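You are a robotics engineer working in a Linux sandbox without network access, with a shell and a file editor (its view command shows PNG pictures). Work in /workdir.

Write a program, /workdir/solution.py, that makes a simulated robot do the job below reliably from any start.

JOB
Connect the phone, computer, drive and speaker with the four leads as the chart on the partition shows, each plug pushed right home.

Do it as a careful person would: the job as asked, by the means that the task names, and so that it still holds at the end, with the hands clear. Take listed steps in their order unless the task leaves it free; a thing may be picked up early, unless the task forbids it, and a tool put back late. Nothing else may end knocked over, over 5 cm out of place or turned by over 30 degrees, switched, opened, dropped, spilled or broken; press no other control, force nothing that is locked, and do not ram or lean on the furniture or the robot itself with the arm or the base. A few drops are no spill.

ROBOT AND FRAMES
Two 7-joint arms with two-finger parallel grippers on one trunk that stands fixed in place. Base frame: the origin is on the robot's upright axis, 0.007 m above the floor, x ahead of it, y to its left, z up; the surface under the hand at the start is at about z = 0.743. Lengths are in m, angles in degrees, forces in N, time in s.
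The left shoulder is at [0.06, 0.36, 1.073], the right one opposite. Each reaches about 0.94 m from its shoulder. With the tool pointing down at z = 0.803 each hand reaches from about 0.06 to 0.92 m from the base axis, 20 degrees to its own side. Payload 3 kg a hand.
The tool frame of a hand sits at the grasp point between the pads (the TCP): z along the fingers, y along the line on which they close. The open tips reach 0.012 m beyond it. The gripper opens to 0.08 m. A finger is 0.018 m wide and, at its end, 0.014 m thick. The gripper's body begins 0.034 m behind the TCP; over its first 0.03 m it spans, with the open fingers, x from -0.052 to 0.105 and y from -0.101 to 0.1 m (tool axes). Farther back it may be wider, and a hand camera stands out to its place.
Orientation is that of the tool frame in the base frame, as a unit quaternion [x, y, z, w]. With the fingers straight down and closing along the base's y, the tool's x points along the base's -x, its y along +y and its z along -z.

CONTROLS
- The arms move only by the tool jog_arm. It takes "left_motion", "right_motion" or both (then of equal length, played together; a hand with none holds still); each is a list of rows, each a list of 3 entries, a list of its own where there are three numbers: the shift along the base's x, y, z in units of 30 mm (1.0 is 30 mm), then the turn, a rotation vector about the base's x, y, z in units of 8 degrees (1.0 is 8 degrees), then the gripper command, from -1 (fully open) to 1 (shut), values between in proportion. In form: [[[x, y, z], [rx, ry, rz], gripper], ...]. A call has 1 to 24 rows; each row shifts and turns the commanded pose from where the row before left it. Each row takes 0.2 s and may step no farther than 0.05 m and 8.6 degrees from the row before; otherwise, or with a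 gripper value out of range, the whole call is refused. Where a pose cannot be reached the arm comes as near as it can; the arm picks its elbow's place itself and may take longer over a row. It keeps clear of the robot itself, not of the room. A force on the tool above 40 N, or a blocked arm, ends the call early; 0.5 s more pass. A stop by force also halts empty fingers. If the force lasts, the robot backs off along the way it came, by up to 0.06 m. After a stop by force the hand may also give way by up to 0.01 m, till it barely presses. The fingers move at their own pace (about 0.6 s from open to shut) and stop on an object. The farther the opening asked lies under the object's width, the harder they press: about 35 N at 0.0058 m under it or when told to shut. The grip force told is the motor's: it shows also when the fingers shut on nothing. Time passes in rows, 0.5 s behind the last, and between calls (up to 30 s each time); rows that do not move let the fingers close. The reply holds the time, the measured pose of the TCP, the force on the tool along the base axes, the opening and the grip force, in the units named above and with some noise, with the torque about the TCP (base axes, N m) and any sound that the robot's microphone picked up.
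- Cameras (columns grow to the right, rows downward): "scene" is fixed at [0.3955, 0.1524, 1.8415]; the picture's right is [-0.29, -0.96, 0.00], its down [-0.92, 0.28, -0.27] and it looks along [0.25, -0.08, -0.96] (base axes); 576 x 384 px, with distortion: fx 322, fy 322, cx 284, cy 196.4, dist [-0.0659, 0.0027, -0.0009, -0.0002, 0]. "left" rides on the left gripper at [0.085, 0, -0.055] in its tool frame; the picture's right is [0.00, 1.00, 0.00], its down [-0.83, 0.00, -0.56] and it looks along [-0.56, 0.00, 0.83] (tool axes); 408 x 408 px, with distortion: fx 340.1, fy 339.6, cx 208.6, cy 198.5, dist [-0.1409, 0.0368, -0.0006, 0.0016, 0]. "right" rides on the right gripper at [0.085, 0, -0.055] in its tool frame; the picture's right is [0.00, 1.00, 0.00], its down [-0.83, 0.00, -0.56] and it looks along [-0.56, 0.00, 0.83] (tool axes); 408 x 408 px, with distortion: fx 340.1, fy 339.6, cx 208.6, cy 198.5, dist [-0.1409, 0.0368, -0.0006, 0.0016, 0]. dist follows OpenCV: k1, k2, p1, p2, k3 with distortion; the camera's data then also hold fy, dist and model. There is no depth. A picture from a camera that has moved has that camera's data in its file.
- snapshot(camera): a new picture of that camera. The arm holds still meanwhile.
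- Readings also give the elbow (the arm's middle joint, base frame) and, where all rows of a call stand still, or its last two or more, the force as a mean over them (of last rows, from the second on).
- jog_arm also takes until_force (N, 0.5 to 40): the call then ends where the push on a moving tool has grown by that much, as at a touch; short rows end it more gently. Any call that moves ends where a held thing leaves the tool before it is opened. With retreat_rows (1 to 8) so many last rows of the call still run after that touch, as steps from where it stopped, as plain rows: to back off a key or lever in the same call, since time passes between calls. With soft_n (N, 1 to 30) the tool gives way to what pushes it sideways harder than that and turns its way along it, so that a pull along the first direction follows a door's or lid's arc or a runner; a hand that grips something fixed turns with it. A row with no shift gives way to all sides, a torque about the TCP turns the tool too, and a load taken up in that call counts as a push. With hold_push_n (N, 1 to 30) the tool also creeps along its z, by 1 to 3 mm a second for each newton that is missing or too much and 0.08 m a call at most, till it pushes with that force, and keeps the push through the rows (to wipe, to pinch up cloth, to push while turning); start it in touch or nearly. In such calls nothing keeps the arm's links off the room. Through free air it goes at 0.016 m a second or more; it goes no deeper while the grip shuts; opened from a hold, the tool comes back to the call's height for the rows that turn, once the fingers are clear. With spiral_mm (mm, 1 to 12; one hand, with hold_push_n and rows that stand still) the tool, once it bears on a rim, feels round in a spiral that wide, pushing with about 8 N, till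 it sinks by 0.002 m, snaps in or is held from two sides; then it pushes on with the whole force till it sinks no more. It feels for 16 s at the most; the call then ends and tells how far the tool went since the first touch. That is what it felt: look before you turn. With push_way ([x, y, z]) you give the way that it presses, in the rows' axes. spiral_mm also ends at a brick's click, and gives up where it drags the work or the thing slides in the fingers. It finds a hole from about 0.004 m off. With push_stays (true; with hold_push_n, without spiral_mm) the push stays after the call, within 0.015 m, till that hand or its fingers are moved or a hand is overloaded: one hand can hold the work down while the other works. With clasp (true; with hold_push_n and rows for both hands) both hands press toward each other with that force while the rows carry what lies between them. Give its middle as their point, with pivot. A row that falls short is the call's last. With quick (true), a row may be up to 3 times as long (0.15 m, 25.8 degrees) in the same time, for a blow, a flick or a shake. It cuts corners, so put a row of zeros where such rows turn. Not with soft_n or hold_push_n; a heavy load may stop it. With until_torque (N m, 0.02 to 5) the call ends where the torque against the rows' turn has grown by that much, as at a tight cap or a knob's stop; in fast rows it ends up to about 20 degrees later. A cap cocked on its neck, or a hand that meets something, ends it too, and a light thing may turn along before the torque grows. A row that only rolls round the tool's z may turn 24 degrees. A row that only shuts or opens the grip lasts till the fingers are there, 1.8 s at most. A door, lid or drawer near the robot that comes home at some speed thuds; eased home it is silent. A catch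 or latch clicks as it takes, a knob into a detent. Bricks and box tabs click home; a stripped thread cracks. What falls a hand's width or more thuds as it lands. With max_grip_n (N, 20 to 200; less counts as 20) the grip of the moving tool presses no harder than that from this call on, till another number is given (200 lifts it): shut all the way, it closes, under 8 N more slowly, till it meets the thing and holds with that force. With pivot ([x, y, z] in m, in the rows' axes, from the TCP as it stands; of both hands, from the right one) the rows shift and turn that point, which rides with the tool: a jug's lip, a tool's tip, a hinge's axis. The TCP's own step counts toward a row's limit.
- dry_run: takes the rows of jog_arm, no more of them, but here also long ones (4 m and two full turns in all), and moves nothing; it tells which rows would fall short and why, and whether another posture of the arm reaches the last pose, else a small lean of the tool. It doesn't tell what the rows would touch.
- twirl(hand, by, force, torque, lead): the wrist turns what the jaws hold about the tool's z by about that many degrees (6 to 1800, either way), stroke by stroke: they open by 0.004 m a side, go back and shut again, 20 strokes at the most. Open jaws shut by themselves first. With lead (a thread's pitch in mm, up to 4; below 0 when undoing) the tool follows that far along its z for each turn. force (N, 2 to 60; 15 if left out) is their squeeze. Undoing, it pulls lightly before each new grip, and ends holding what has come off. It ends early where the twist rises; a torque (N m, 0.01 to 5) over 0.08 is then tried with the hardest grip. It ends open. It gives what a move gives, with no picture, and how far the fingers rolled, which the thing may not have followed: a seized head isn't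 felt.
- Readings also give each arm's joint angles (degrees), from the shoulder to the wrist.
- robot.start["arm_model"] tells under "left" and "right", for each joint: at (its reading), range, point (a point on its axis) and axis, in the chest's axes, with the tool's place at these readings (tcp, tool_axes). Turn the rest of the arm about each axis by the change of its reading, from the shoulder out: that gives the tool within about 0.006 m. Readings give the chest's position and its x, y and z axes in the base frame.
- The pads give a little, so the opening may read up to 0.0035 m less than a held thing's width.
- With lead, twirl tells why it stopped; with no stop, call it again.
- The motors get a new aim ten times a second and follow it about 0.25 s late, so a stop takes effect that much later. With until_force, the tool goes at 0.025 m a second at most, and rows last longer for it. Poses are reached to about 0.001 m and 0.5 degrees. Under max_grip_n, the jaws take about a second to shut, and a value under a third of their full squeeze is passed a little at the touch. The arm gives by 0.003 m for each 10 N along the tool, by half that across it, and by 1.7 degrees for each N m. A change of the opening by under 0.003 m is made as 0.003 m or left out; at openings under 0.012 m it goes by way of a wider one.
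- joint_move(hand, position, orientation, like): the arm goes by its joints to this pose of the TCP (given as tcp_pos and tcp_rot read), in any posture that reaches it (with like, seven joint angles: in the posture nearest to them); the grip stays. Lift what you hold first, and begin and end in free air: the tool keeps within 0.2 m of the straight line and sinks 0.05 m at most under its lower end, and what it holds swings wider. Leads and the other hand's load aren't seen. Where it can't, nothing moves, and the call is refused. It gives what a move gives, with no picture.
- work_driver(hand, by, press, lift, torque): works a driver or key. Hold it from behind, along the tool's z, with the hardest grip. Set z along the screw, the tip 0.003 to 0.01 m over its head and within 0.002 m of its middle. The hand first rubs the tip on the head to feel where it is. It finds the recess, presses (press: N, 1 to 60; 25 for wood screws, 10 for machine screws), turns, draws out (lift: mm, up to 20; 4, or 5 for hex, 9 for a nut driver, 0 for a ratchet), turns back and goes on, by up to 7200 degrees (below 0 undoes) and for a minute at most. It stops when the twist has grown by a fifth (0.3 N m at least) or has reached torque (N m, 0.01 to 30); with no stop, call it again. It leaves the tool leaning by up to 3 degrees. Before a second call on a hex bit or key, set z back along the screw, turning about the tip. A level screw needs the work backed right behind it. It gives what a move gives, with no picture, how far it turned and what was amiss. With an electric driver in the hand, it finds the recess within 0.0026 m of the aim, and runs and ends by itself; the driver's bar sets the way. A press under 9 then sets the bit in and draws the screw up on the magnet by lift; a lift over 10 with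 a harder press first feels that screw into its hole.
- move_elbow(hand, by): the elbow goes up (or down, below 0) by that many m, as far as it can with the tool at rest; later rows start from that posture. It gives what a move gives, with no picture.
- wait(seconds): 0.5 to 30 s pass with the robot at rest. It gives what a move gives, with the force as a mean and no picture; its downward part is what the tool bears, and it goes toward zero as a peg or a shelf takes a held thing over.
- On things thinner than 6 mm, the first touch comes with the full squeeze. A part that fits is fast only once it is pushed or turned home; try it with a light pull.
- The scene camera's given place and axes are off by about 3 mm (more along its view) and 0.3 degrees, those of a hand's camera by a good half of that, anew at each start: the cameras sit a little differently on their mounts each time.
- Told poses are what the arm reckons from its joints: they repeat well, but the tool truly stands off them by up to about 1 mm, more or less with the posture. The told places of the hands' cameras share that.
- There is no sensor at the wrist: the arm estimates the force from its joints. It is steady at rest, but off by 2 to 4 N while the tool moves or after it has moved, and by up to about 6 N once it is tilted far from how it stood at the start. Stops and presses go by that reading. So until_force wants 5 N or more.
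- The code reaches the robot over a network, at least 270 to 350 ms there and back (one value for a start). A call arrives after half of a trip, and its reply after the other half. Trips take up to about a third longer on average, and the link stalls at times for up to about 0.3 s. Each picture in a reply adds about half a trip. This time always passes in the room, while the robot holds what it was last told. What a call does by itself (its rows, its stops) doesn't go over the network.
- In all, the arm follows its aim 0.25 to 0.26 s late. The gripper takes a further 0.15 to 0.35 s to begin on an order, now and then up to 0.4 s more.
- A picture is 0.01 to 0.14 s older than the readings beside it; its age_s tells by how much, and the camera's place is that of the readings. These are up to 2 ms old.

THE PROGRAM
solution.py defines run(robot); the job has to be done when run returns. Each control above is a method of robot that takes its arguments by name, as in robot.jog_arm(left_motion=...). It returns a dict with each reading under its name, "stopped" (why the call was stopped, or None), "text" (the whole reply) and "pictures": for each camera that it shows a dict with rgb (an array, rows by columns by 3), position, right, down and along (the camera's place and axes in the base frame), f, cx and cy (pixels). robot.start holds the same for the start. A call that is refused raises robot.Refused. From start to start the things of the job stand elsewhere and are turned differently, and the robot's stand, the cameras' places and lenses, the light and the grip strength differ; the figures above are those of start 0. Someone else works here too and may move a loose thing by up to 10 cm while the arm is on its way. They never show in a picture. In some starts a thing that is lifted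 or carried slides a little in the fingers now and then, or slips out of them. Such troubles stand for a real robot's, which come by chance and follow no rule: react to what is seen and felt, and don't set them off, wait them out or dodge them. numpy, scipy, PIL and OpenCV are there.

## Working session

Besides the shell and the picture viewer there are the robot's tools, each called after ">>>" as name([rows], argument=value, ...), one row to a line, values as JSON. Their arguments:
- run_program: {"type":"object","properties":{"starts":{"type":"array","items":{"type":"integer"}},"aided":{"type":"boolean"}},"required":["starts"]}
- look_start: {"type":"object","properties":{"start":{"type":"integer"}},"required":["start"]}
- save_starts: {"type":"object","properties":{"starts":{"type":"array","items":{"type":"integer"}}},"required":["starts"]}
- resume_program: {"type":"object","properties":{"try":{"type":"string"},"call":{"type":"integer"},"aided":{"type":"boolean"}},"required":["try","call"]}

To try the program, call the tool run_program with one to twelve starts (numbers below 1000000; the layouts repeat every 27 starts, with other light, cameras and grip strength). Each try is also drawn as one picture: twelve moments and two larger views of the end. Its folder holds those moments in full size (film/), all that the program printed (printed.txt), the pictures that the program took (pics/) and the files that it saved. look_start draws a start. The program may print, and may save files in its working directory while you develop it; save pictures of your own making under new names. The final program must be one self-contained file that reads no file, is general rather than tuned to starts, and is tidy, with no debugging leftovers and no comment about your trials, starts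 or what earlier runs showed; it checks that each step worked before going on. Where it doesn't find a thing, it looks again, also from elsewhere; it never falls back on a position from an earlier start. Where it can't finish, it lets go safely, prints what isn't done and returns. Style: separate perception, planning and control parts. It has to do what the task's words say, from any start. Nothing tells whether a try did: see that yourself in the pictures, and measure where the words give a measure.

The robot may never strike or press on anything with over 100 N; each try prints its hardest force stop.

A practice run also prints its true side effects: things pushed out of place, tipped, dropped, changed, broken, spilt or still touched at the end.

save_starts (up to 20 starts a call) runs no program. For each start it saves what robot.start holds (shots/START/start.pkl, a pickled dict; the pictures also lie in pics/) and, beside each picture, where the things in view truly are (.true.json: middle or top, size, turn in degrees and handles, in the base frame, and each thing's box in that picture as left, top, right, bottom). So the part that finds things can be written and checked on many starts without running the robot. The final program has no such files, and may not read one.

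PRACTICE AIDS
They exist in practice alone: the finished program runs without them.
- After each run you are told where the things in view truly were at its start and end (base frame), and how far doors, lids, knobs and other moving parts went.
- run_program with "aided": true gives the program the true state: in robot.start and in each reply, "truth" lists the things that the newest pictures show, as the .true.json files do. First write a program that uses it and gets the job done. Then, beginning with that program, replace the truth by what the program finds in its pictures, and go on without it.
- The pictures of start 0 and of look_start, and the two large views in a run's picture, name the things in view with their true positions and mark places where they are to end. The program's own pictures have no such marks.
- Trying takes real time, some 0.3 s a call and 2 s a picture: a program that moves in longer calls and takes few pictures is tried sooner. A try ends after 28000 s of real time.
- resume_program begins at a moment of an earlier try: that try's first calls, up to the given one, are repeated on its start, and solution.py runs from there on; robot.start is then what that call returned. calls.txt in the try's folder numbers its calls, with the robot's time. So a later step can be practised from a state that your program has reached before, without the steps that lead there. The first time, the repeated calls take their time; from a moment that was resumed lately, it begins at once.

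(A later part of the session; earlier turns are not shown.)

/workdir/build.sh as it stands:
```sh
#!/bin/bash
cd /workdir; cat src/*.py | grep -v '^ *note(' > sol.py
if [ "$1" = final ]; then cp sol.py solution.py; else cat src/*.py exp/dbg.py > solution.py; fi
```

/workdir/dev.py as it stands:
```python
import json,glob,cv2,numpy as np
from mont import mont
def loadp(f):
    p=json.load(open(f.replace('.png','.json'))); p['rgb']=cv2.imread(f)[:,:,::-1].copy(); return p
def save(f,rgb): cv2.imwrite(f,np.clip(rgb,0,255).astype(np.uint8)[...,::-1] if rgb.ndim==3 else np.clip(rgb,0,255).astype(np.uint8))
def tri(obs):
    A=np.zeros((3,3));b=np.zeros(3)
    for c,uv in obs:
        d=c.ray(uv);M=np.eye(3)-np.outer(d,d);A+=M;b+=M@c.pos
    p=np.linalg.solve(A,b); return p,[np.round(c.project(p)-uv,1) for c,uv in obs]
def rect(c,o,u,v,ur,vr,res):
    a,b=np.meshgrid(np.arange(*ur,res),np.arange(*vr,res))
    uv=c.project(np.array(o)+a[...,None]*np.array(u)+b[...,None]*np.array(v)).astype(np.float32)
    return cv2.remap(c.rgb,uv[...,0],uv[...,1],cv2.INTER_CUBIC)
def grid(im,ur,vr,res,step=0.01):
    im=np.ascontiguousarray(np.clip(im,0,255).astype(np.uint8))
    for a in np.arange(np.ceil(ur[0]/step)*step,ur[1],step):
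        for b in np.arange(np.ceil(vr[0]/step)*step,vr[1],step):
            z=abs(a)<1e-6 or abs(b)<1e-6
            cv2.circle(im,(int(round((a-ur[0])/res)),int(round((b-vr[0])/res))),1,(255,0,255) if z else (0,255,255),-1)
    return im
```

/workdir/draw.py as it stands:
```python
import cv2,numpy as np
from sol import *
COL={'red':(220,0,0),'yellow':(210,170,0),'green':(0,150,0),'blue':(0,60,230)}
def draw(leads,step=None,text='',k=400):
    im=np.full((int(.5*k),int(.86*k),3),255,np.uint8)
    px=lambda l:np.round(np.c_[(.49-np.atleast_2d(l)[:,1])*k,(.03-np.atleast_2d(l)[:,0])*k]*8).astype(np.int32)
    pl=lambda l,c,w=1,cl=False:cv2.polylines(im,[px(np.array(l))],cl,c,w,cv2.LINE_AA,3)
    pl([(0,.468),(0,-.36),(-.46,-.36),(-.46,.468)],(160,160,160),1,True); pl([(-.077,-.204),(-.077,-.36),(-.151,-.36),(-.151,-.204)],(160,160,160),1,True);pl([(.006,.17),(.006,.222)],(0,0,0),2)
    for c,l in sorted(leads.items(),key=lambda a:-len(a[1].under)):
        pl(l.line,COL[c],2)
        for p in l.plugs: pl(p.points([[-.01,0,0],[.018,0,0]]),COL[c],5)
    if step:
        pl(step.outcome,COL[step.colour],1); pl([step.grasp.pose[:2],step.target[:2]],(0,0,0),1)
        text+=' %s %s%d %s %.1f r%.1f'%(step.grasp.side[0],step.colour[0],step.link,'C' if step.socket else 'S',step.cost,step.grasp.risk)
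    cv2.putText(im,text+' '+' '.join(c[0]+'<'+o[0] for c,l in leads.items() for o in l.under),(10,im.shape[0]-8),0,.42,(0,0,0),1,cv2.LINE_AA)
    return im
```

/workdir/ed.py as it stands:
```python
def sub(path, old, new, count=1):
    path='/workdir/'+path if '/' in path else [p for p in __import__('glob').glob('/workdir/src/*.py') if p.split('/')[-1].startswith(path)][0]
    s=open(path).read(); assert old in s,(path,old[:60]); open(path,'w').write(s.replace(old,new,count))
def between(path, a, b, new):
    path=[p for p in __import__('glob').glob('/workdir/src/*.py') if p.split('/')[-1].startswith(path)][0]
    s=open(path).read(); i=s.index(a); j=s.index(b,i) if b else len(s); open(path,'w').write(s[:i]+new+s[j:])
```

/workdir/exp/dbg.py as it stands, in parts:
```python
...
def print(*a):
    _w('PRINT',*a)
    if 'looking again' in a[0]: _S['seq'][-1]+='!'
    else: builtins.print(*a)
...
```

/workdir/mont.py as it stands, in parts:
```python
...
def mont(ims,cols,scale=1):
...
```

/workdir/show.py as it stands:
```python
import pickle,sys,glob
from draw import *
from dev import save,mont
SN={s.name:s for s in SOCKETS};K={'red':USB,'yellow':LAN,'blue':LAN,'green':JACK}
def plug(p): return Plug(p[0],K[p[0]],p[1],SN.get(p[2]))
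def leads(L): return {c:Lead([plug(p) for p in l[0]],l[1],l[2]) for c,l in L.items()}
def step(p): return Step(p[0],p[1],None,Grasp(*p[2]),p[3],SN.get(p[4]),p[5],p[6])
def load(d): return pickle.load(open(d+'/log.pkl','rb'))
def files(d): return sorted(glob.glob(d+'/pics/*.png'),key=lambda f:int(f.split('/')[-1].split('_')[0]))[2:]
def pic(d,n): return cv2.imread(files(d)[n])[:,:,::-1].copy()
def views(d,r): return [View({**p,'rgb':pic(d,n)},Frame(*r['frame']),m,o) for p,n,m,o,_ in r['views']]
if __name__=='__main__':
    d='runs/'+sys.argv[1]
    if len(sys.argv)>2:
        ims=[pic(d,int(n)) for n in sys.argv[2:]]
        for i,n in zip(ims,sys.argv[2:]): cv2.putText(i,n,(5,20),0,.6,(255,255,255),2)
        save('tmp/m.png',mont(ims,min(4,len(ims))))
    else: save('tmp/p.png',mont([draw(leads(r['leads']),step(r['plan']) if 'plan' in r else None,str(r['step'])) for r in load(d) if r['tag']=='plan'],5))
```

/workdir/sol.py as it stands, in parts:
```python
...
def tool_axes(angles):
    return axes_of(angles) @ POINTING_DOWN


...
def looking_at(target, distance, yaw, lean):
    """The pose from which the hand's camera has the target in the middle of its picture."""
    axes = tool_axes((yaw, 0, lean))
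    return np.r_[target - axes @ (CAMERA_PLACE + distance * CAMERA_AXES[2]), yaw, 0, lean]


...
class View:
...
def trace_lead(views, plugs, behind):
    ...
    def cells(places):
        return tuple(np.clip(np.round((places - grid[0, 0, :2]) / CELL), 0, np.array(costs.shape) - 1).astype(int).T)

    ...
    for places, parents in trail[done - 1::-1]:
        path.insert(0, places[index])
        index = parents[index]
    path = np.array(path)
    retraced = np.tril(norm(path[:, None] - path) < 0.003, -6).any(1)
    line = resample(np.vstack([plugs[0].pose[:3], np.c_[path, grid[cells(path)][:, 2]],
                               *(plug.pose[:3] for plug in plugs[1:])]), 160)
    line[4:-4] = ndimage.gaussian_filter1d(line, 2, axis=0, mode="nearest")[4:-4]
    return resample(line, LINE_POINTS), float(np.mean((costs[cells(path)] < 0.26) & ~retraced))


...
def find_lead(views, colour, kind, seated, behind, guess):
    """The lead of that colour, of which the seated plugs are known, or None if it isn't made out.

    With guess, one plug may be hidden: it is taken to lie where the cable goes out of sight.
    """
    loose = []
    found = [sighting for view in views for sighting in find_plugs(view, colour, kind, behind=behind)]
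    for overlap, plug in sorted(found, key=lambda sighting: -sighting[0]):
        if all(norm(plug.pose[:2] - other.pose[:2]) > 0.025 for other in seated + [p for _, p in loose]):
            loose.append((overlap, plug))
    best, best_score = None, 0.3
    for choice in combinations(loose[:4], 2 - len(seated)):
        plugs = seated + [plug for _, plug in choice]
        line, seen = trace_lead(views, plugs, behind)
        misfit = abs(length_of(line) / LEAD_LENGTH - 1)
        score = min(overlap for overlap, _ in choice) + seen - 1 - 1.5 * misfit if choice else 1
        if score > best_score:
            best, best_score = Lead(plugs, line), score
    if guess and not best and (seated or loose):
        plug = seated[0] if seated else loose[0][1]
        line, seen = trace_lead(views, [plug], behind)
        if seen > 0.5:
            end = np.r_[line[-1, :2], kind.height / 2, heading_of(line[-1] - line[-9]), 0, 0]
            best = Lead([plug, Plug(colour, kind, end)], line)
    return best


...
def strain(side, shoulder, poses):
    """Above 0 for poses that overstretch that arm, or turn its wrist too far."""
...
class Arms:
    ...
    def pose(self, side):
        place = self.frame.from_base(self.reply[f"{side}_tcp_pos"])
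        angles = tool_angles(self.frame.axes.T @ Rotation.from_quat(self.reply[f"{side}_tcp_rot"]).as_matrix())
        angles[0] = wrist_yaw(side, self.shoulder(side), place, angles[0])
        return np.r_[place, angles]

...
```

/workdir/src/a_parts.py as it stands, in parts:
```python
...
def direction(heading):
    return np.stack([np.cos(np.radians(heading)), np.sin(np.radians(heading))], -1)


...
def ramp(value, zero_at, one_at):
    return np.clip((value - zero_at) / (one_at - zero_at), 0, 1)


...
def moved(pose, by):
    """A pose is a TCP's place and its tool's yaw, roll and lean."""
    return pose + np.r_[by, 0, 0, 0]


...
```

View /workdir/tmp/p.png

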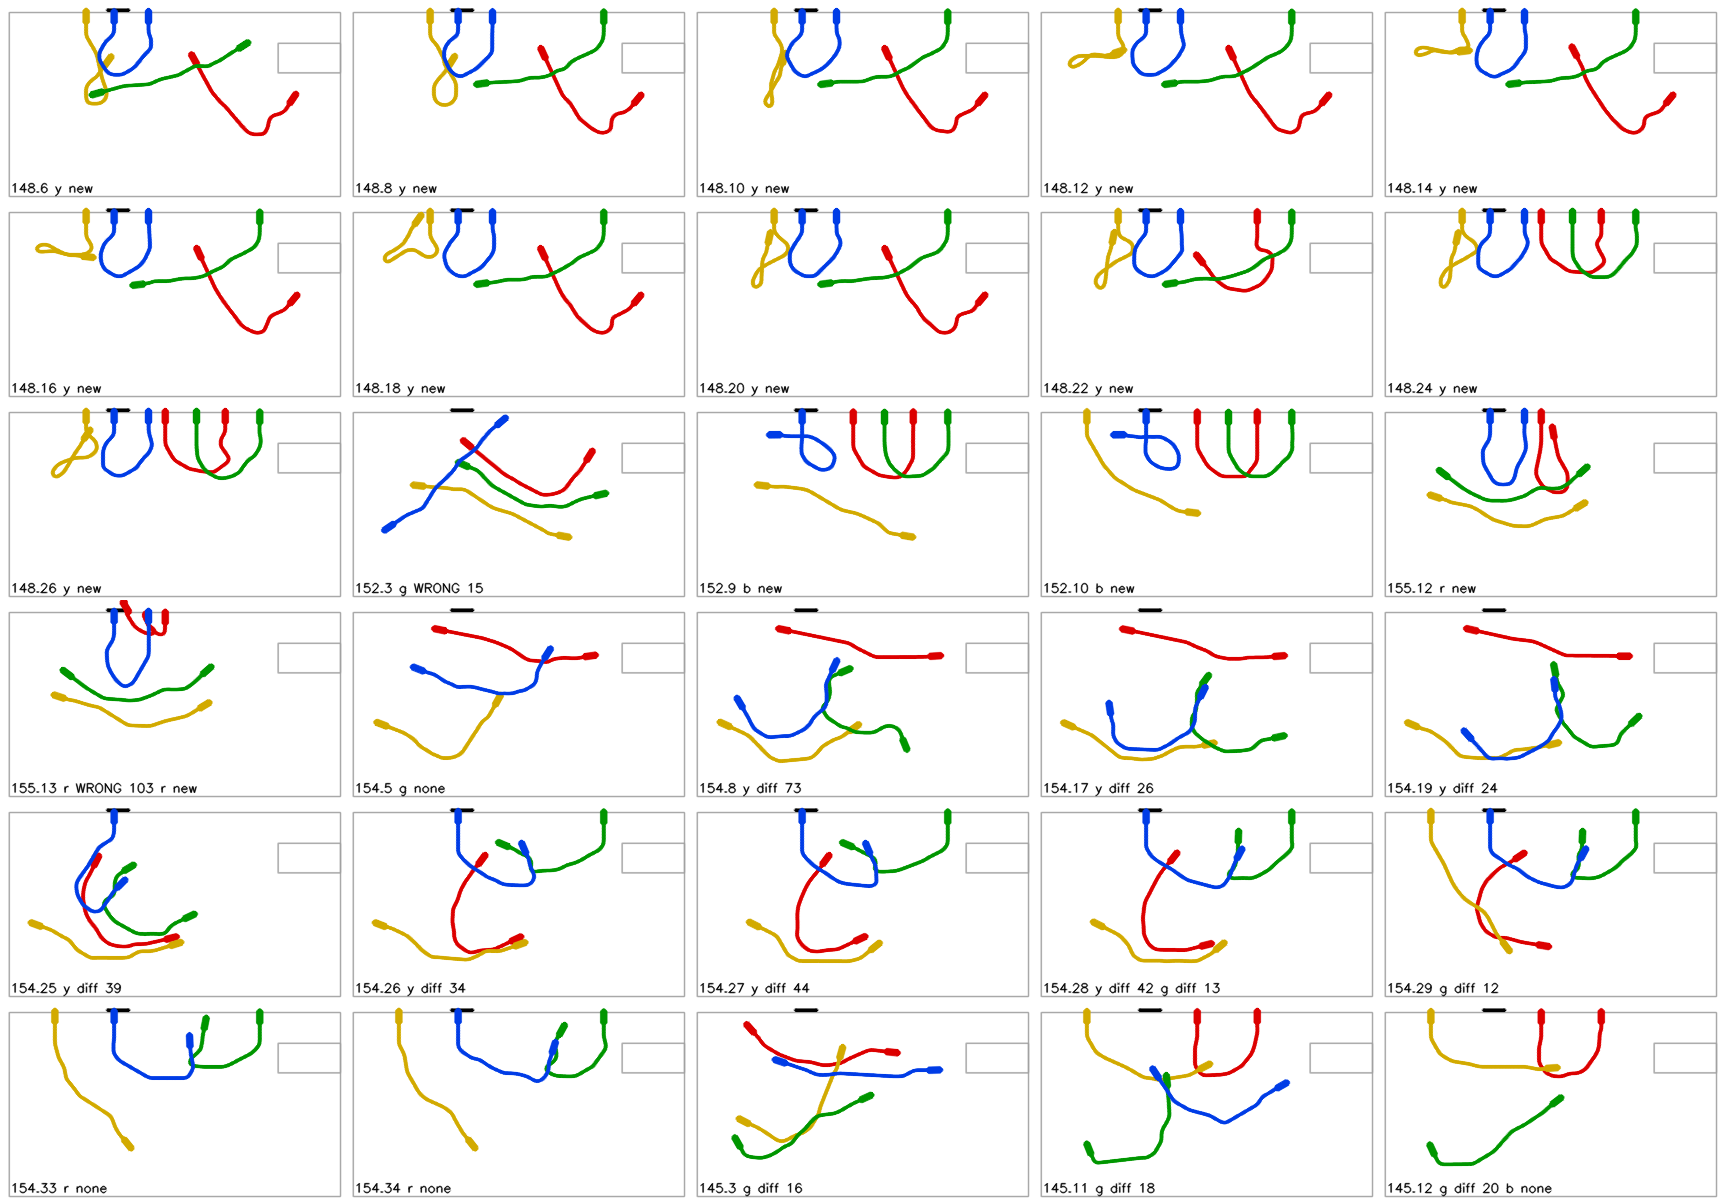

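```bash
cd /workdir && python3 - <<'E'
from ed import *
sub('c','''float(np.mean((costs[cells(path)] < 0.26) & ~retraced))''','''float(np.mean(ramp(costs[cells(path)], 0.4, 0.15) * ~retraced))''')
sub('c','if seen > 0.5:','if seen > 0.65:')
E
./build.sh; grep -v "push\|tuck\|socket\|eased" runs/019_start145/log.txt | cut -c1-190 | sed -n '/^#13/,/^#23/p' | grep -v "only"; grep -v "push\|tuck\|socket\|eased" runs/019_start150/log.txt | cut -c1-190 | sed -n '/^#0/,/^#1 /p';  grep -v "push\|tuck\|socket\|eased" runs/019_start152/log.txt | cut -c1-190 | sed -n '/^#2/,/^#3 /p'; python3 show.py 019_start145;  python3 show.py 019_start145 62 67 83 84 85 108 109 110
```

```text
#13 t=663 [58, 59, 60, 61] left blue15 -> computer LAN grasp [-366. -234.   13.  -83.    0.   10.] risk 0.00 cost 5.74
PRINT blue lead: the arm didn't reach; looking again
  at [-305.6 -113.8  227.7  -60.7   -0.   -14.3] [ 2.  -0.8  1.6] 0.026 None [42.7, 27.1, 21.0, 94.3, -10.7, 74.9, 0.4]
#14 t=689 [63, 64, 65, 66] left blue15 -> computer LAN grasp [-366. -234.   13.  -83.    0.   10.] risk 0.80 cost 6.56
PRINT blue lead: the arm didn't reach; looking again
  at [-304.3 -113.1  226.8  -60.8    0.3  -14.6] [ 0.5 -0.8  1.5] 0.0262 None [43.9, 27.2, 19.6, 93.9, -10.5, 75.2, 0.1]
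#15 t=717 [68, 69, 70, 71] left blue5 -> [-362.  -16.   12.  -60.    0.    0.] grasp [-322.  -16.   12. -135.    0.    0.] risk 0.00 cost 6.55
  down [ 1.5 -0.7 -0. ] True J [ 35.  33.  17. 127. -25.  23. -68.] elbow 0.25
#16 t=766 [73, 74, 75, 76] left green15 -> [-242.   41.   12.  -35.    0.    0.] grasp [-282.   17.   12.  -70.    0.    0.] risk 0.00 cost 7.87
  located [77, 78] [-280.    15.     5.   -69.7    0.    -0. ] ERR [0.4 0.9 0.1] -0.4 tilt 90
  down [-0.4 -0.   0.1] True J [ 38.  32.  10. 127. -15.  22. -15.] elbow 0.25
#17 t=808 [79, 80, 81, 82] left blue13 -> [-276. -261.   12.   29.    0.    0.] grasp [-397. -191.   12.  -46.    0.    0.] risk 0.00 cost 6.57
  down [-0.3  0.5 -0. ] True J [ 60.  43.  10. 105. -13.  33.  27.] elbow 0.16
#18 t=856 [84, 85, 86, 87, 88, 89] left blue15 -> [-229.   60.   12.  -97.    0.    0.] grasp [-374. -191.   12.  -97.    0.    0.] risk 0.00 cost 5.34
PRINT blue lead: the plug is no longer there; looking again
  at [-374.5 -191.3   61.5  -96.9   -0.1    0.1] [ 1.2 -1.2  1.1] 0.0262 None [33.3, 47.4, 39.5, 101.6, -40.5, 46.0, -9.7]
#19 t=881 [92, 93] left yellow15 -> phone LAN grasp [-144.  136.   13.  -66.    0.   10.] risk 0.00 cost 5.13
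  located [94, 95] [-141.   133.9    6.   -66.3    0.    -0. ] ERR [0.5 0.9 0.1] 1.0 tilt 90
  down [ 0.4  0.1 -0.2] True J [ 10.  37.  18. 123. -13.  15. -35.] elbow 0.34
  hold [96] [ 1.6 -7.9 -9.8] seen [  3.3   0.8  -8.8   0.7 -10. ] 0.90 w 0.0132 ERR [ 0.1 -0.7  0.1] 0.4 tilt 90
  probe  {'depth': 7.9, 'y': 0.0, 'z': 0.0, 'at': [0.6, 0.0]} [-0.4 -1.9  0.9]  True
#20 t=939 [97, 98, 99, 100] right green0 -> speaker IN grasp [-248.   41.   13.  -41.    0.   10.] risk 0.02 cost 4.20
  located [101, 102] [-244.5   37.6    5.   -41.2    0.    -0. ] ERR [-0.5 -1.7  0.1] -0.9 tilt 90
  down [ 0.1  0.2 -0.2] True J [ 52.  29. -10. 133. -16.  19. 105.] elbow -0.15
  hold [103] [  1.6  -8.6 -10. ] seen [  4.8  -1.6  -7.5 -15.6 -20.2] 0.58 w 0.009 ERR [-0.6  0.4  0.3] 0.5 tilt 90
  probe  {'depth': 8.8, 'y': 0.0, 'z': 0.0, 'at': [1.1, -0.1]} [-1.8  0.5 -0.8]  True
#21 t=1005 [104, 105, 106, 107] right green15 -> computer OUT grasp [-272.   72.   13.   79.    0.   10.] risk 0.00 cost 3.18
  located [108, 109] [-269.7   75.3    5.    78.5    0.    -0. ] ERR [-0.3 -0.4  0.1] -0.2 tilt 90
  down [-0.5  0.8  0. ] True J [ 24.  31.  16. 136. -22.   6. -14.] elbow -0.19
  hold [110] [  0.8  -8.7 -10.3] seen [  1.6  -1.2  -7.1 -16.1 -18.3] 0.69 w 0.0092 ERR [-0.4 -0.4  0.5] -0.4 tilt 90
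  probe  {'depth': 8.0, 'y': 0.0, 'z': 0.0, 'at': [-0.5, -0.4]} [-0.4  0.4 -1.6]  True
#22 t=1069 [111, 112, 113, 114] right blue0 -> phone PC grasp [-339.  -17.   13.   76.    0.   10.] risk 0.00 cost 2.32
  located [115, 116] [-336.8  -16.     6.    75.7    0.    -0. ] ERR [ 0.  -0.4  0.1] 1.0 tilt 90
  down [ 0.8 -0.  -0.1] True J [ 28.  22.  14. 157.   2.  -7. -31.] elbow -0.20
  hold [117] [  1.4  -7.6 -10. ] seen [ 4.  -1.3 -8.4 -3.9  6.5] 0.91 w 0.0132 ERR [-0.8  0.1  0.4] -0.6 tilt 95
PRINT blue lead: the plug has slid in the fingers; looking again
  at [-81.9 206.4  46.3  -0.1  -0.1  10.2] [ 1.3  0.2 -1.5] 0.0132 None [57.3, 53.9, -19.7, 82.9, 12.2, 39.1, 42.9]
#23 t=1127 [118, 119] left blue15 -> phone PC grasp [-80. 207.  13.  13.   0.  10.] risk 0.00 cost 2.04
#0 t=20 [4, 5] left blue0 -> [-270.  169.   12.  -12.    0.    0.] grasp [-31.  16.  15. -87.   7.   0.] risk 0.32 cost 12.72
  located [6, 7] [-28.6  17.    6.  -89.4   0.   -0. ] ERR [-2.   0.   0.1] -1.3 tilt 90
  down [-0.5  0.3 19. ] True J [ 14.  44.   6. 101. -14.  30. -54.] elbow 0.21
PRINT blue lead: the fingers didn't get down; looking again
  at [-30.6  18.2  34.2 -89.5   7.    0.3] [-1.5 -0.3 -0.8] 0.0256 stopped in row 5 (left hand): the force on the tool changed by as much as was asked; the commanded pose now lies on the row
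#1 t=53 [8, 9] left blue3 -> [-326.   99.   12.  -61.    0.    0.] grasp [-37.  99.  14. -96.   4.   0.] risk 0.42 cost 13.11
#2 t=110 [10, 11] left blue12 -> [-263.  300.   14. -119.    0.   12.] grasp [-57. 299.  15. -44.   4.  12.] risk 0.25 cost 11.29
  down [-0.1 -0.2 -0.4] True J [  4.  46.   6. 102.  -1.  20. -37.] elbow 0.38
PRINT blue lead: the hand met something or lost its hold; looking again
  at [-217.2  294.1   41.8 -101.7    0.9   12.4] [-0.6  1.4 -0.5] 0.002 stopped in row 18 (left hand): the arm was blocked (forearm on something outside); the commanded pose is now the measu
#3 t=161 [13, 14] left blue13 -> [-137.  264.   12.   62.    0.    0.] grasp [-67. 143.  12. -13.   0.   0.] risk 0.19 cost 11.05
```

View /workdir/tmp/p.png

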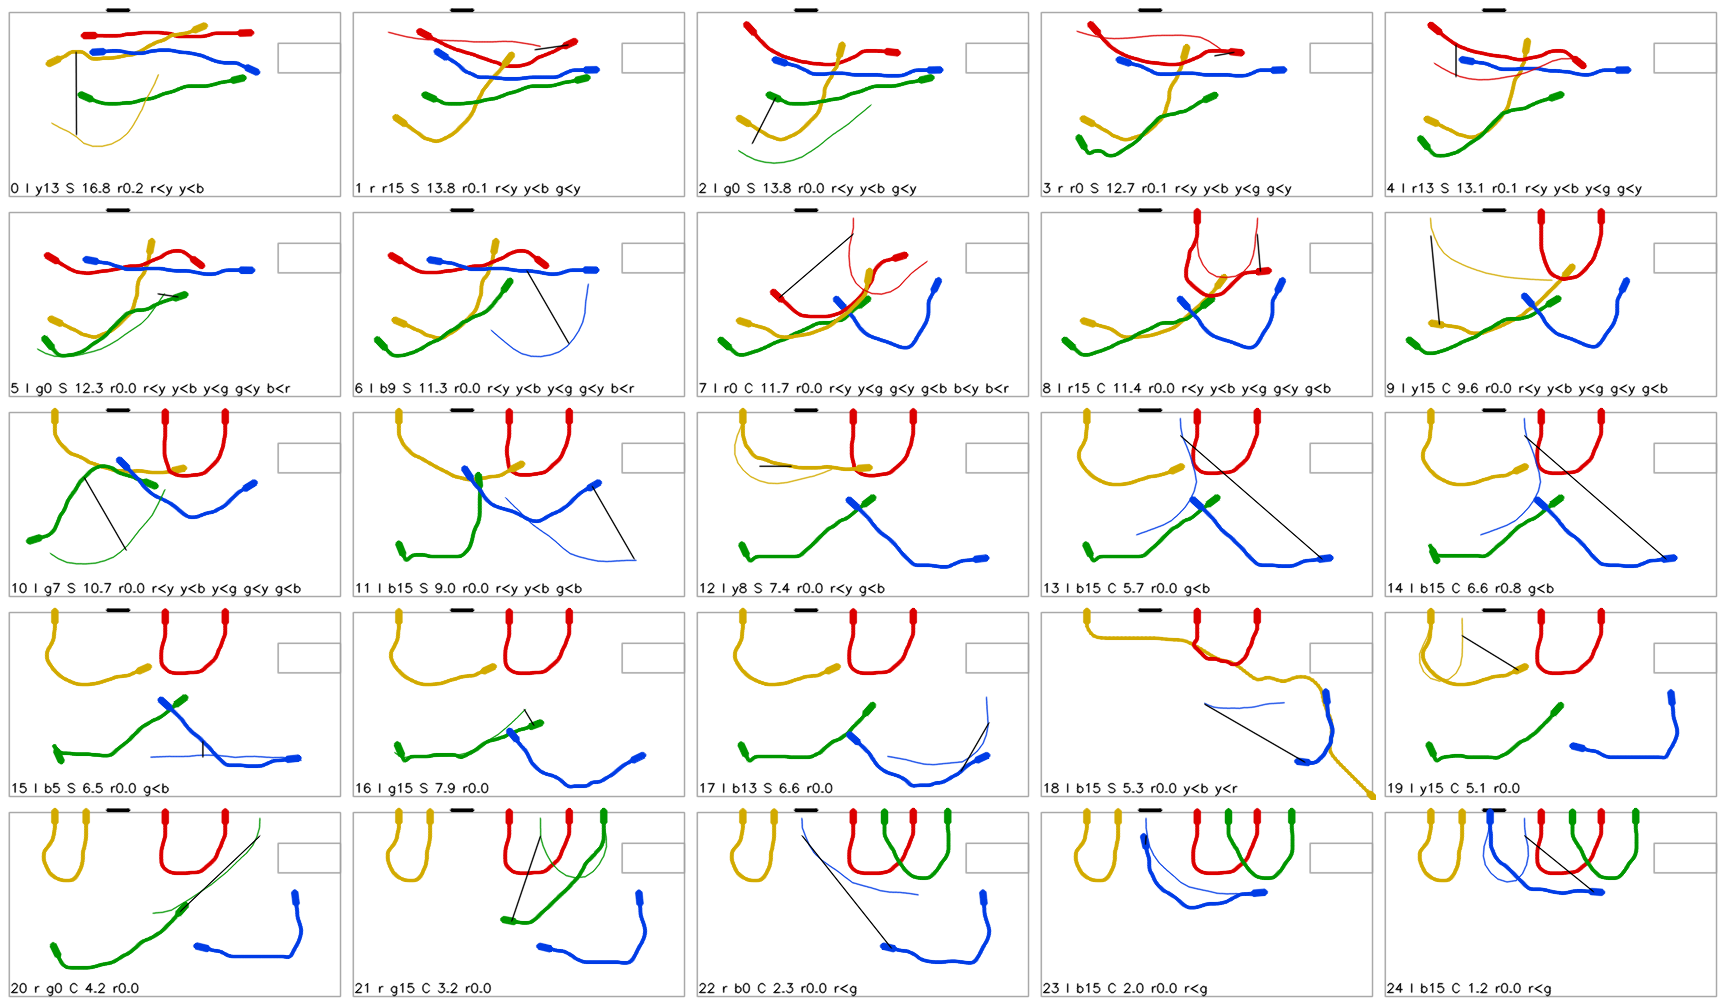

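View /workdir/tmp/m.png

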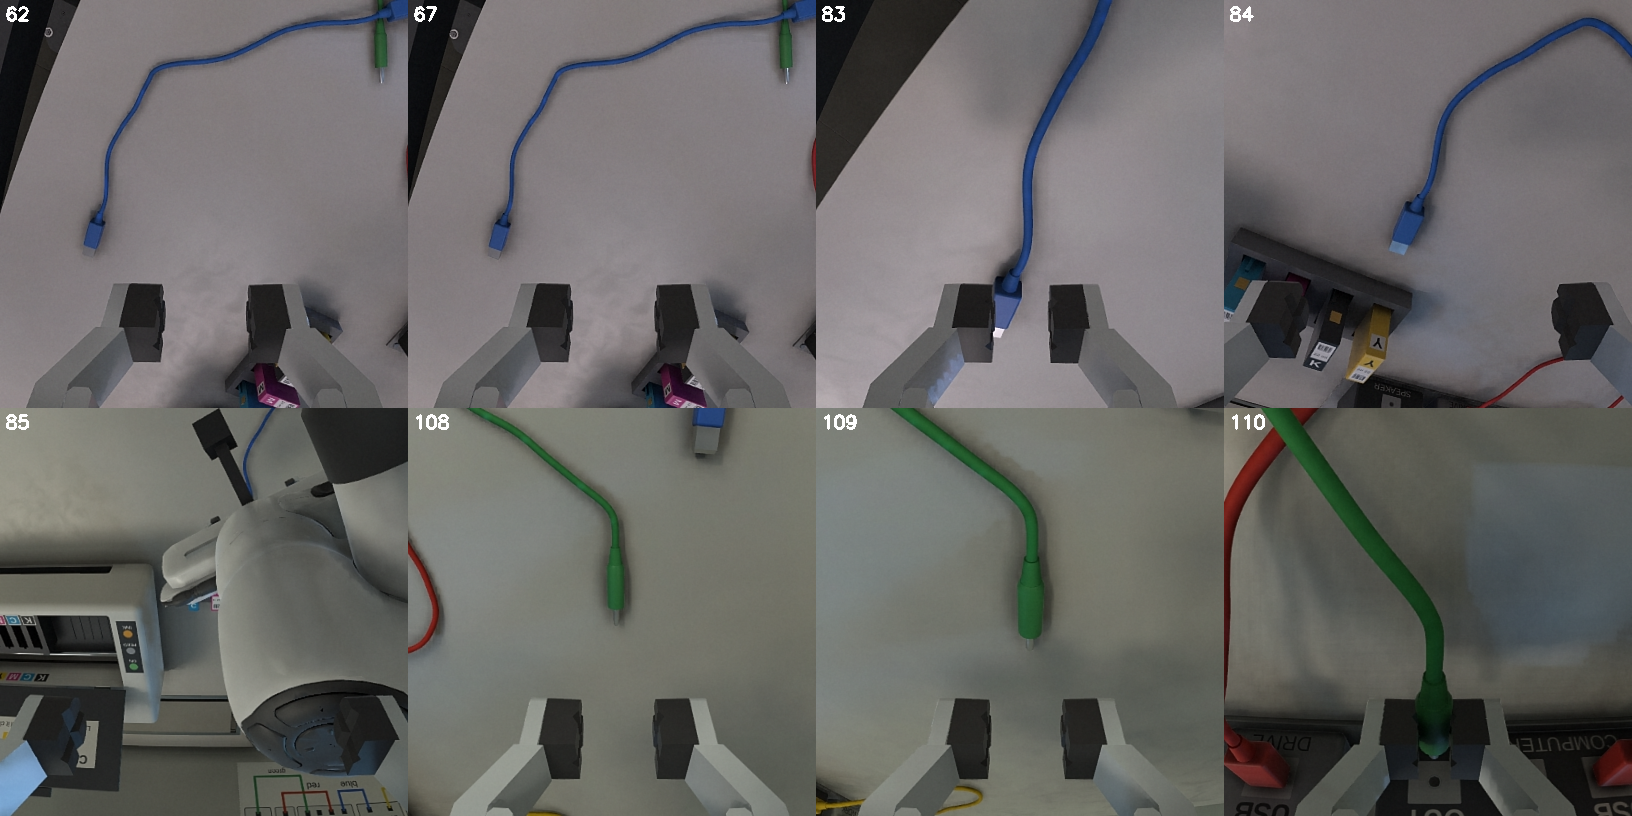

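```bash
cd /workdir && ls *.py; cat > armsim.py <<'E'
import pickle,numpy as np
from sol import *
np.set_printoptions(suppress=True,precision=3,linewidth=200)
S=pickle.load(open('shots/0/start.pkl','rb')); M=S['arm_model']['left']
P,Ax,at=np.array(M['point']),np.array(M['axis']),np.array(M['at']); R0=np.array(M['tool_axes']).T; T0=np.array(M['tcp']); RG=np.array(M['range'])
def fk(q):
    R=np.eye(3);t=np.zeros(3);ps=[];ax=[]
    for i in range(7):
        p=R@P[i]+t;a=R@Ax[i];ps.append(p);ax.append(a); r=Rotation.from_rotvec(a*np.radians(q[i]-at[i])).as_matrix(); R=r@R; t=r@(t-p)+p
    return R@T0+t-P[0],R@R0,np.array(ps)-P[0],np.array(ax)
def ik(q,pose,sh,W=np.ones(7)):
    q=np.array(q,float)
    for _ in range(3):
        t,R,ps,ax=fk(q); J=np.r_[np.cross(ax,t-ps).T,ax.T]; e=np.r_[pose[:3]-sh-t,Rotation.from_matrix(tool_axes(pose[3:])@R.T).as_rotvec()]
        q+=np.degrees(W*(J.T@np.linalg.solve((J*W)@J.T+1e-5*np.eye(6),e)))
    return q
def go(q,a,b,sh,n=12,**k):
    top=-1
    for p in np.linspace(a,b,n): q=ik(q,p,sh,**k); top=max(top,fk(q)[2][3][1]+sh[1])
    return q,top
if __name__=='__main__':
    print(RG.tolist()); sh=np.array([-.678,.364,.313]); q=[14.0, 18.5, 15.6, 141.0, 14.4, 20.7, -95.8]; L=np.linspace([-.268,.112,.055,-111.6,0,10],[-.057,.276,.055,0,0,10],7)
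    for a,b in zip(L,L[1:]): q,e=go(q,a,b,sh); print(q.round(1),fk(q)[2][3]+sh)
    q,e=go(q,L[-1],looking_at(np.array([-.01,.279,.027]),.22,0,-12),sh); print(q.round(1),e)
    q,e=go(q,looking_at(np.array([-.01,.279,.027]),.22,0,-12),np.r_[sh+[.29,-.02,.11],0,0,0],sh); print('rest',q.round(1),e)
    sh=np.array([-.736,.402,.317]); print(go([4,46,6,102,-1,20,-37],[-.057,.299,.015,-44,4,12],[-.217,.294,.042,-102,1,12],sh))
    sh=np.array([-.678,.364,.313]); sv=looking_at((-.11,.28,0),.47,0,-15); print(sv,go([9.9, -3.2, -1.3, 111.5, 1.9, 86.3, 8.7],sv,[-.269,.111,.13,-112,0,-8],sh),'real [23.2, 7.3, 9.4, 139.6, -15.3, 35.8, -66.3]')
E
python3 armsim.py; grep "forearm" runs/019_start152/log.txt | cut -c150-
```

```text
callno.py
dev.py
draw.py
e1.py
e2.py
e3.py
e4.py
ecommon.py
ed.py
lab.py
lay.py
lib0.py
mklay.py
mont.py
offline.py
row0.py
show.py
sol.py
solution.py
t_aim.py
t_cost.py
t_fc.py
t_fc2.py
t_hold.py
t_lead.py
t_loc.py
t_mount.py
t_rod.py
t_roll.py
t_row.py
t_trace.py
tr.py
[[-164.0, 164.0], [-99.0, 99.0], [-164.0, 164.0], [6.0, 174.0], [-164.0, 164.0], [-33.0, 179.0], [-209.0, 119.0]]
[ 14.8  19.7  11.3 139.1  17.4  18.6 -84.1] [-0.506  0.302  0.583]
[ 16.5  21.4   6.  136.3  19.7  17.2 -71. ] [-0.497  0.301  0.577]
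[ 19.4  23.7  -0.2 132.7  21.4  16.6 -56.7] [-0.487  0.297  0.569]
[ 23.1  26.6  -7.  128.2  22.8  17.2 -41.4] [-0.476  0.289  0.559]
[ 27.1  30.5 -14.1 122.7  24.   19.1 -25.3] [-0.465  0.278  0.545]
[ 30.6  35.3 -21.  116.   25.5  22.7  -8.8] [-0.452  0.265  0.526]
[ 26.7  38.6 -25.1  86.8  17.4  70.6  -2.8] 0.28051195138158236
rest [ 31.6 -53.  -18.4 143.9 -14.6  87.7  20.9] 0.49381392784286804
(array([-24.287,  30.491,  31.541, 130.542,  -8.388,  23.81 , -90.704]), np.float64(0.4535965969013516))
[ -0.197   0.28    0.369   0.      0.    -15.   ] (array([ 22.613,   7.299,  10.314, 139.625, -15.809,  35.751, -66.072]), np.float64(0.3541254994969485)) real [23.2, 7.3, 9.4, 139.6, -15.3, 35.8, -66.3]
ide); the commanded pose is now the measured one [-18.9, 29.4, 28.2, 130.6, -2.5, 23.7, -94.7]
```

View /workdir/runs/019_start152/film.png

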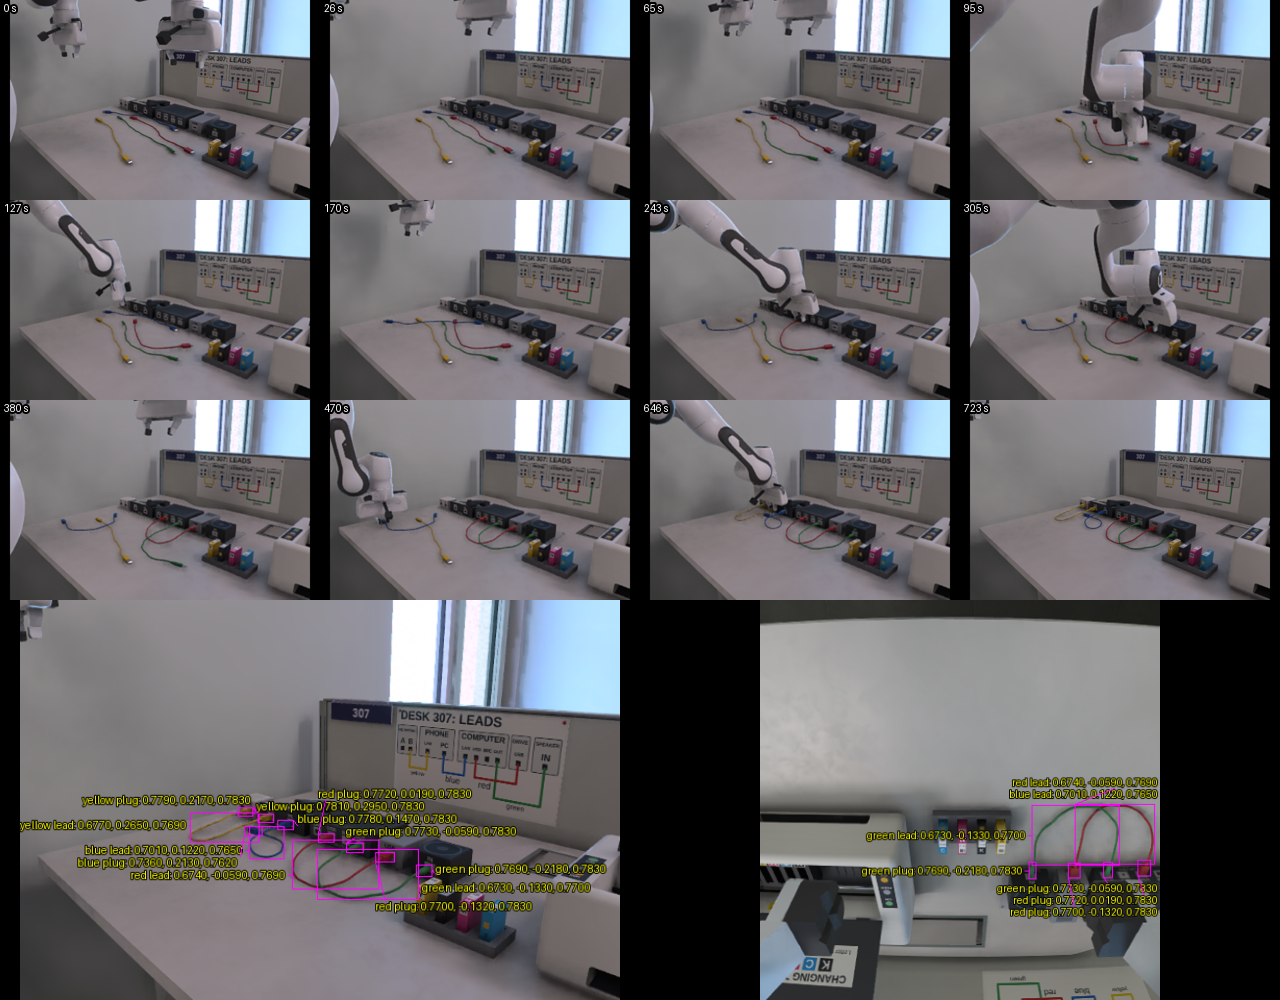

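```bash
cd /workdir && cat > t_elbow.py <<'E'
import os
os.environ['OMP_NUM_THREADS']=os.environ['OPENBLAS_NUM_THREADS']='1'
from armsim import *
from multiprocessing import Pool
SH=[l[2]['left'] for l in (lambda d:d.values() if isinstance(d,dict) else d)(pickle.load(open('layouts.pkl','rb')))]
sv=looking_at((-.11,.28,0),.47,0,-15)
def one(a):
    bias,seed=a; r=np.random.default_rng(seed); sh=SH[r.integers(len(SH))]
    q=np.array([bias+4,-4,4-bias,112,2,86,8.]); q,_=go(q,sv,sv,sh,3); d=(q[2]-q[0])/2+bias; q[0]+=d; q[2]-=d; q,_=go(q,sv,sv,sh,2)
    while 1:
        g=np.r_[r.uniform(-.38,-.04),r.uniform(0,.42),.013,r.uniform(-170,110),0,r.choice([-12,0,10])]; t=g+np.r_[r.choice([.04,.08,.14,.21,.29])*direction(r.uniform(0,360)),.02,r.choice([0,35,-35,75,-75]),0,0]
        if seed%3==0: g[5]=10; t=np.array([-.02,r.choice([.354,.276,.206]),.035,0,0,10])
        if -.4<t[0]<-.01 and t[1]<.42 and strain('left',sh,np.array([g,t])).max()<0: break
    h=np.r_[g[:2],.18,g[3],0,-8]; E=[]
    for a,b in ((sv,h),(h,g),(g,t),(t,moved(t,(0,0,.12))),(moved(t,(0,0,.12)),sv)): q,e=go(q,a,b,sh,6); E.append(e)
    return np.r_[bias,seed%3==0,sh[1],g[[0,1,3]],t[[0,1,3]],E]
if __name__=='__main__':
    print(np.min(SH,0),np.max(SH,0))
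    R=np.array(Pool(2).map(one,[(b,s) for b in (10,20,30) for s in range(1200)],20)); np.save('tmp/elbow.npy',R)
    for b in (10,20,30):
        X=R[R[:,0]==b]; print(b,(X[:,9:]>.42).mean(0),(X[:,9:]>.44).mean(0))
E
time python3 t_elbow.py
```

```text
[-0.749  0.308  0.311] [-0.611  0.405  0.333]
10 [0.008 0.008 0.027 0.037 0.077] [0.003 0.003 0.008 0.012 0.041]
20 [0.022 0.02  0.014 0.028 0.094] [0.007 0.007 0.003 0.011 0.054]
30 [0.051 0.039 0.008 0.031 0.124] [0.02  0.018 0.003 0.015 0.079]
real	0m38.321s
user	1m15.269s
sys	0m0.094s
```

```bash
cd /workdir && python3 - <<'E'
import numpy as np
np.set_printoptions(suppress=True,precision=2,linewidth=200)
R=np.load('tmp/elbow.npy'); X=R[R[:,0]==10]; Y=X[X[:,9:].max(1)>.435]; print(len(Y)); print(Y[np.argsort(Y[:,9:].argmax(1))][::2,1:])
E
```

```text
67
[[   1.      0.39   -0.36    0.38 -124.52   -0.02    0.28    0.      0.44    0.44    0.3     0.2     0.28]
 [   0.      0.38   -0.36    0.18 -156.73   -0.3     0.05 -191.73    0.44    0.44    0.28    0.32    0.38]
 [   0.      0.38   -0.13    0.25   -8.89   -0.19    0.37  -43.89    0.38    0.34    0.44    0.44    0.37]
 [   1.      0.36   -0.34    0.3    64.39   -0.02    0.35    0.      0.37    0.37    0.44    0.44    0.44]
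 [   0.      0.35   -0.16    0.2   -17.25   -0.16    0.41  -92.25    0.35    0.31    0.5     0.5     0.44]
 [   1.      0.37   -0.32    0.3    28.78   -0.02    0.35    0.      0.38    0.38    0.45    0.45    0.45]
 [   0.      0.35   -0.21    0.15   -8.66   -0.19    0.36  -43.66    0.35    0.31    0.44    0.44    0.37]
 [   0.      0.39   -0.13    0.32   45.61   -0.17    0.34  -29.39    0.38    0.37    0.43    0.44    0.41]
 [   0.      0.39   -0.11    0.21 -158.45   -0.31    0.42 -123.45    0.38    0.35    0.34    0.54    0.54]
 [   0.      0.37   -0.28    0.29   32.61   -0.2     0.31  -42.39    0.36    0.35    0.44    0.44    0.42]
 [   1.      0.41   -0.36    0.13   69.24   -0.02    0.35    0.      0.38    0.36    0.44    0.44    0.44]
 [   0.      0.35   -0.37    0.05  -40.01   -0.34    0.08 -115.01    0.35    0.31    0.37    0.43    0.44]
 [   0.      0.39   -0.29    0.26 -139.34   -0.35    0.2   -64.34    0.4     0.4     0.32    0.44    0.45]
 [   0.      0.36   -0.18    0.19   -1.38   -0.38    0.13  -76.38    0.35    0.31    0.32    0.44    0.46]
 [   1.      0.38   -0.36    0.13 -144.21   -0.02    0.21    0.      0.39    0.38    0.27    0.21    0.47]
 [   1.      0.38   -0.17    0.3  -145.05   -0.02    0.35    0.      0.38    0.37    0.34    0.28    0.45]
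 [   0.      0.38   -0.06    0.19  -41.57   -0.17    0.29   33.43    0.38    0.32    0.32    0.39    0.54]
 [   0.      0.4    -0.17    0.34  -57.13   -0.28    0.26   17.87    0.39    0.38    0.37    0.41    0.44]
 [   1.      0.38   -0.08    0.32 -137.75   -0.02    0.35    0.      0.38    0.36    0.35    0.29    0.46]
 [   1.      0.38   -0.07    0.35  -92.77   -0.02    0.21    0.      0.38    0.38    0.38    0.26    0.45]
 [   0.      0.4    -0.18    0.32   13.09   -0.24    0.28   48.09    0.4     0.39    0.35    0.4     0.44]
 [   0.      0.32   -0.13    0.34  -86.32   -0.23    0.16  -11.32    0.33    0.34    0.34    0.36    0.47]
 [   1.      0.4    -0.37    0.16 -135.28   -0.02    0.35    0.      0.41    0.4     0.3     0.27    0.45]
 [   0.      0.4    -0.08    0.42   74.94   -0.18    0.32   74.94    0.4     0.39    0.34    0.38    0.46]
 [   1.      0.4    -0.18    0.1  -124.29   -0.02    0.21    0.      0.4     0.32    0.31    0.27    0.44]
 [   0.      0.37   -0.25    0.31   -4.83   -0.33    0.03   -4.83    0.36    0.36    0.33    0.28    0.5 ]
 [   0.      0.4    -0.08    0.26  -65.83   -0.13    0.4     9.17    0.4     0.37    0.37    0.37    0.44]
 [   1.      0.4    -0.35    0.16 -114.09   -0.02    0.28    0.      0.41    0.4     0.3     0.25    0.5 ]
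 [   0.      0.4    -0.31    0.35  -26.89   -0.38    0.07   48.11    0.42    0.42    0.37    0.37    0.55]
 [   1.      0.4    -0.2     0.2  -111.52   -0.02    0.35    0.      0.4     0.36    0.35    0.31    0.44]
 [   1.      0.38   -0.25    0.38  -20.81   -0.02    0.35    0.      0.4     0.42    0.42    0.3     0.45]
 [   0.      0.4    -0.26    0.36   51.8    -0.28    0.32   51.8     0.41    0.41    0.34    0.42    0.46]
 [   1.      0.4    -0.35    0.12 -165.51   -0.02    0.21    0.      0.4     0.39    0.28    0.22    0.5 ]
 [   1.      0.32   -0.27    0.4  -104.92   -0.02    0.21    0.      0.36    0.36    0.31    0.16    0.51]]
```

```bash
cd /workdir && python3 - <<'E'
from show import *
ims=[pic('runs/019_start145',117),pic('runs/019_start145',122),pic('runs/019_start154',150),pic('runs/019_start154',151)]
save('tmp/m.png',mont(ims,4))
for r in load('runs/019_start145'):
    if r['tag']=='hold' and r['step'] in (22,23): print([t for t in r['views'][0][4] if t['name']=='blue plug'])
E
grep -h "hold" runs/019_start*/log.txt runs/013_start*/log.txt | grep seen | python3 -c "
import sys,re,numpy as np
np.set_printoptions(suppress=True,precision=1,linewidth=200)
R=[list(map(float,re.findall(r'-?\d+\.?\d*',l))) for l in sys.stdin]; R=np.array([r for r in R if len(r)==16])
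for n,w in (('jack',.009),('lan',.0132),('usb',.0161)):
    X=R[abs(R[:,10]-w)<.001]; print(n,len(X),np.sort(X[:,8]-X[:,3]))
"
```

```text
[{'name': 'blue plug', 'centre': [0.653, 0.118, 0.778], 'size': [0.014, 0.012, 0.051], 'yaw': -95.0, 'tilt': 95, 'foot_top_z': [0.769, 0.786]}, {'name': 'blue plug', 'centre': [0.476, -0.152, 0.757], 'size': [0.014, 0.012, 0.051], 'yaw': 170.0, 'tilt': 90, 'foot_top_z': [0.751, 0.763]}]
[{'name': 'blue plug', 'centre': [0.651, 0.118, 0.778], 'size': [0.014, 0.012, 0.051], 'yaw': -96.0, 'tilt': 90, 'foot_top_z': [0.772, 0.785]}, {'name': 'blue plug', 'centre': [0.479, -0.141, 0.757], 'size': [0.014, 0.012, 0.051], 'yaw': 179.0, 'tilt': 90, 'foot_top_z': [0.751, 0.763]}]
jack 23 [-18.1 -17.1 -16.5 -10.2  -8.   -8.   -4.2  -3.7  -3.4  -3.1  -2.2  -1.6  -1.6  -1.3  -1.2  -0.7   0.9   1.1   1.1   2.2   3.7   4.3   5.2]
lan 38 [-7.  -5.3 -5.  -4.4 -4.  -1.4 -1.1 -0.9 -0.8 -0.7 -0.5 -0.5 -0.3 -0.3 -0.2  0.1  0.2  0.3  0.3  0.4  0.5  0.6  0.8  0.8  0.8  1.3  1.4  1.8  1.8  2.   2.3  2.4  3.4  3.5  3.5  3.8  4.5 16.5]
usb 19 [-2.4 -2.2 -1.8 -1.7 -1.1 -1.1 -0.8 -0.5 -0.5 -0.5 -0.4 -0.4 -0.3 -0.1  0.3  0.8  0.9  0.9  1. ]
```

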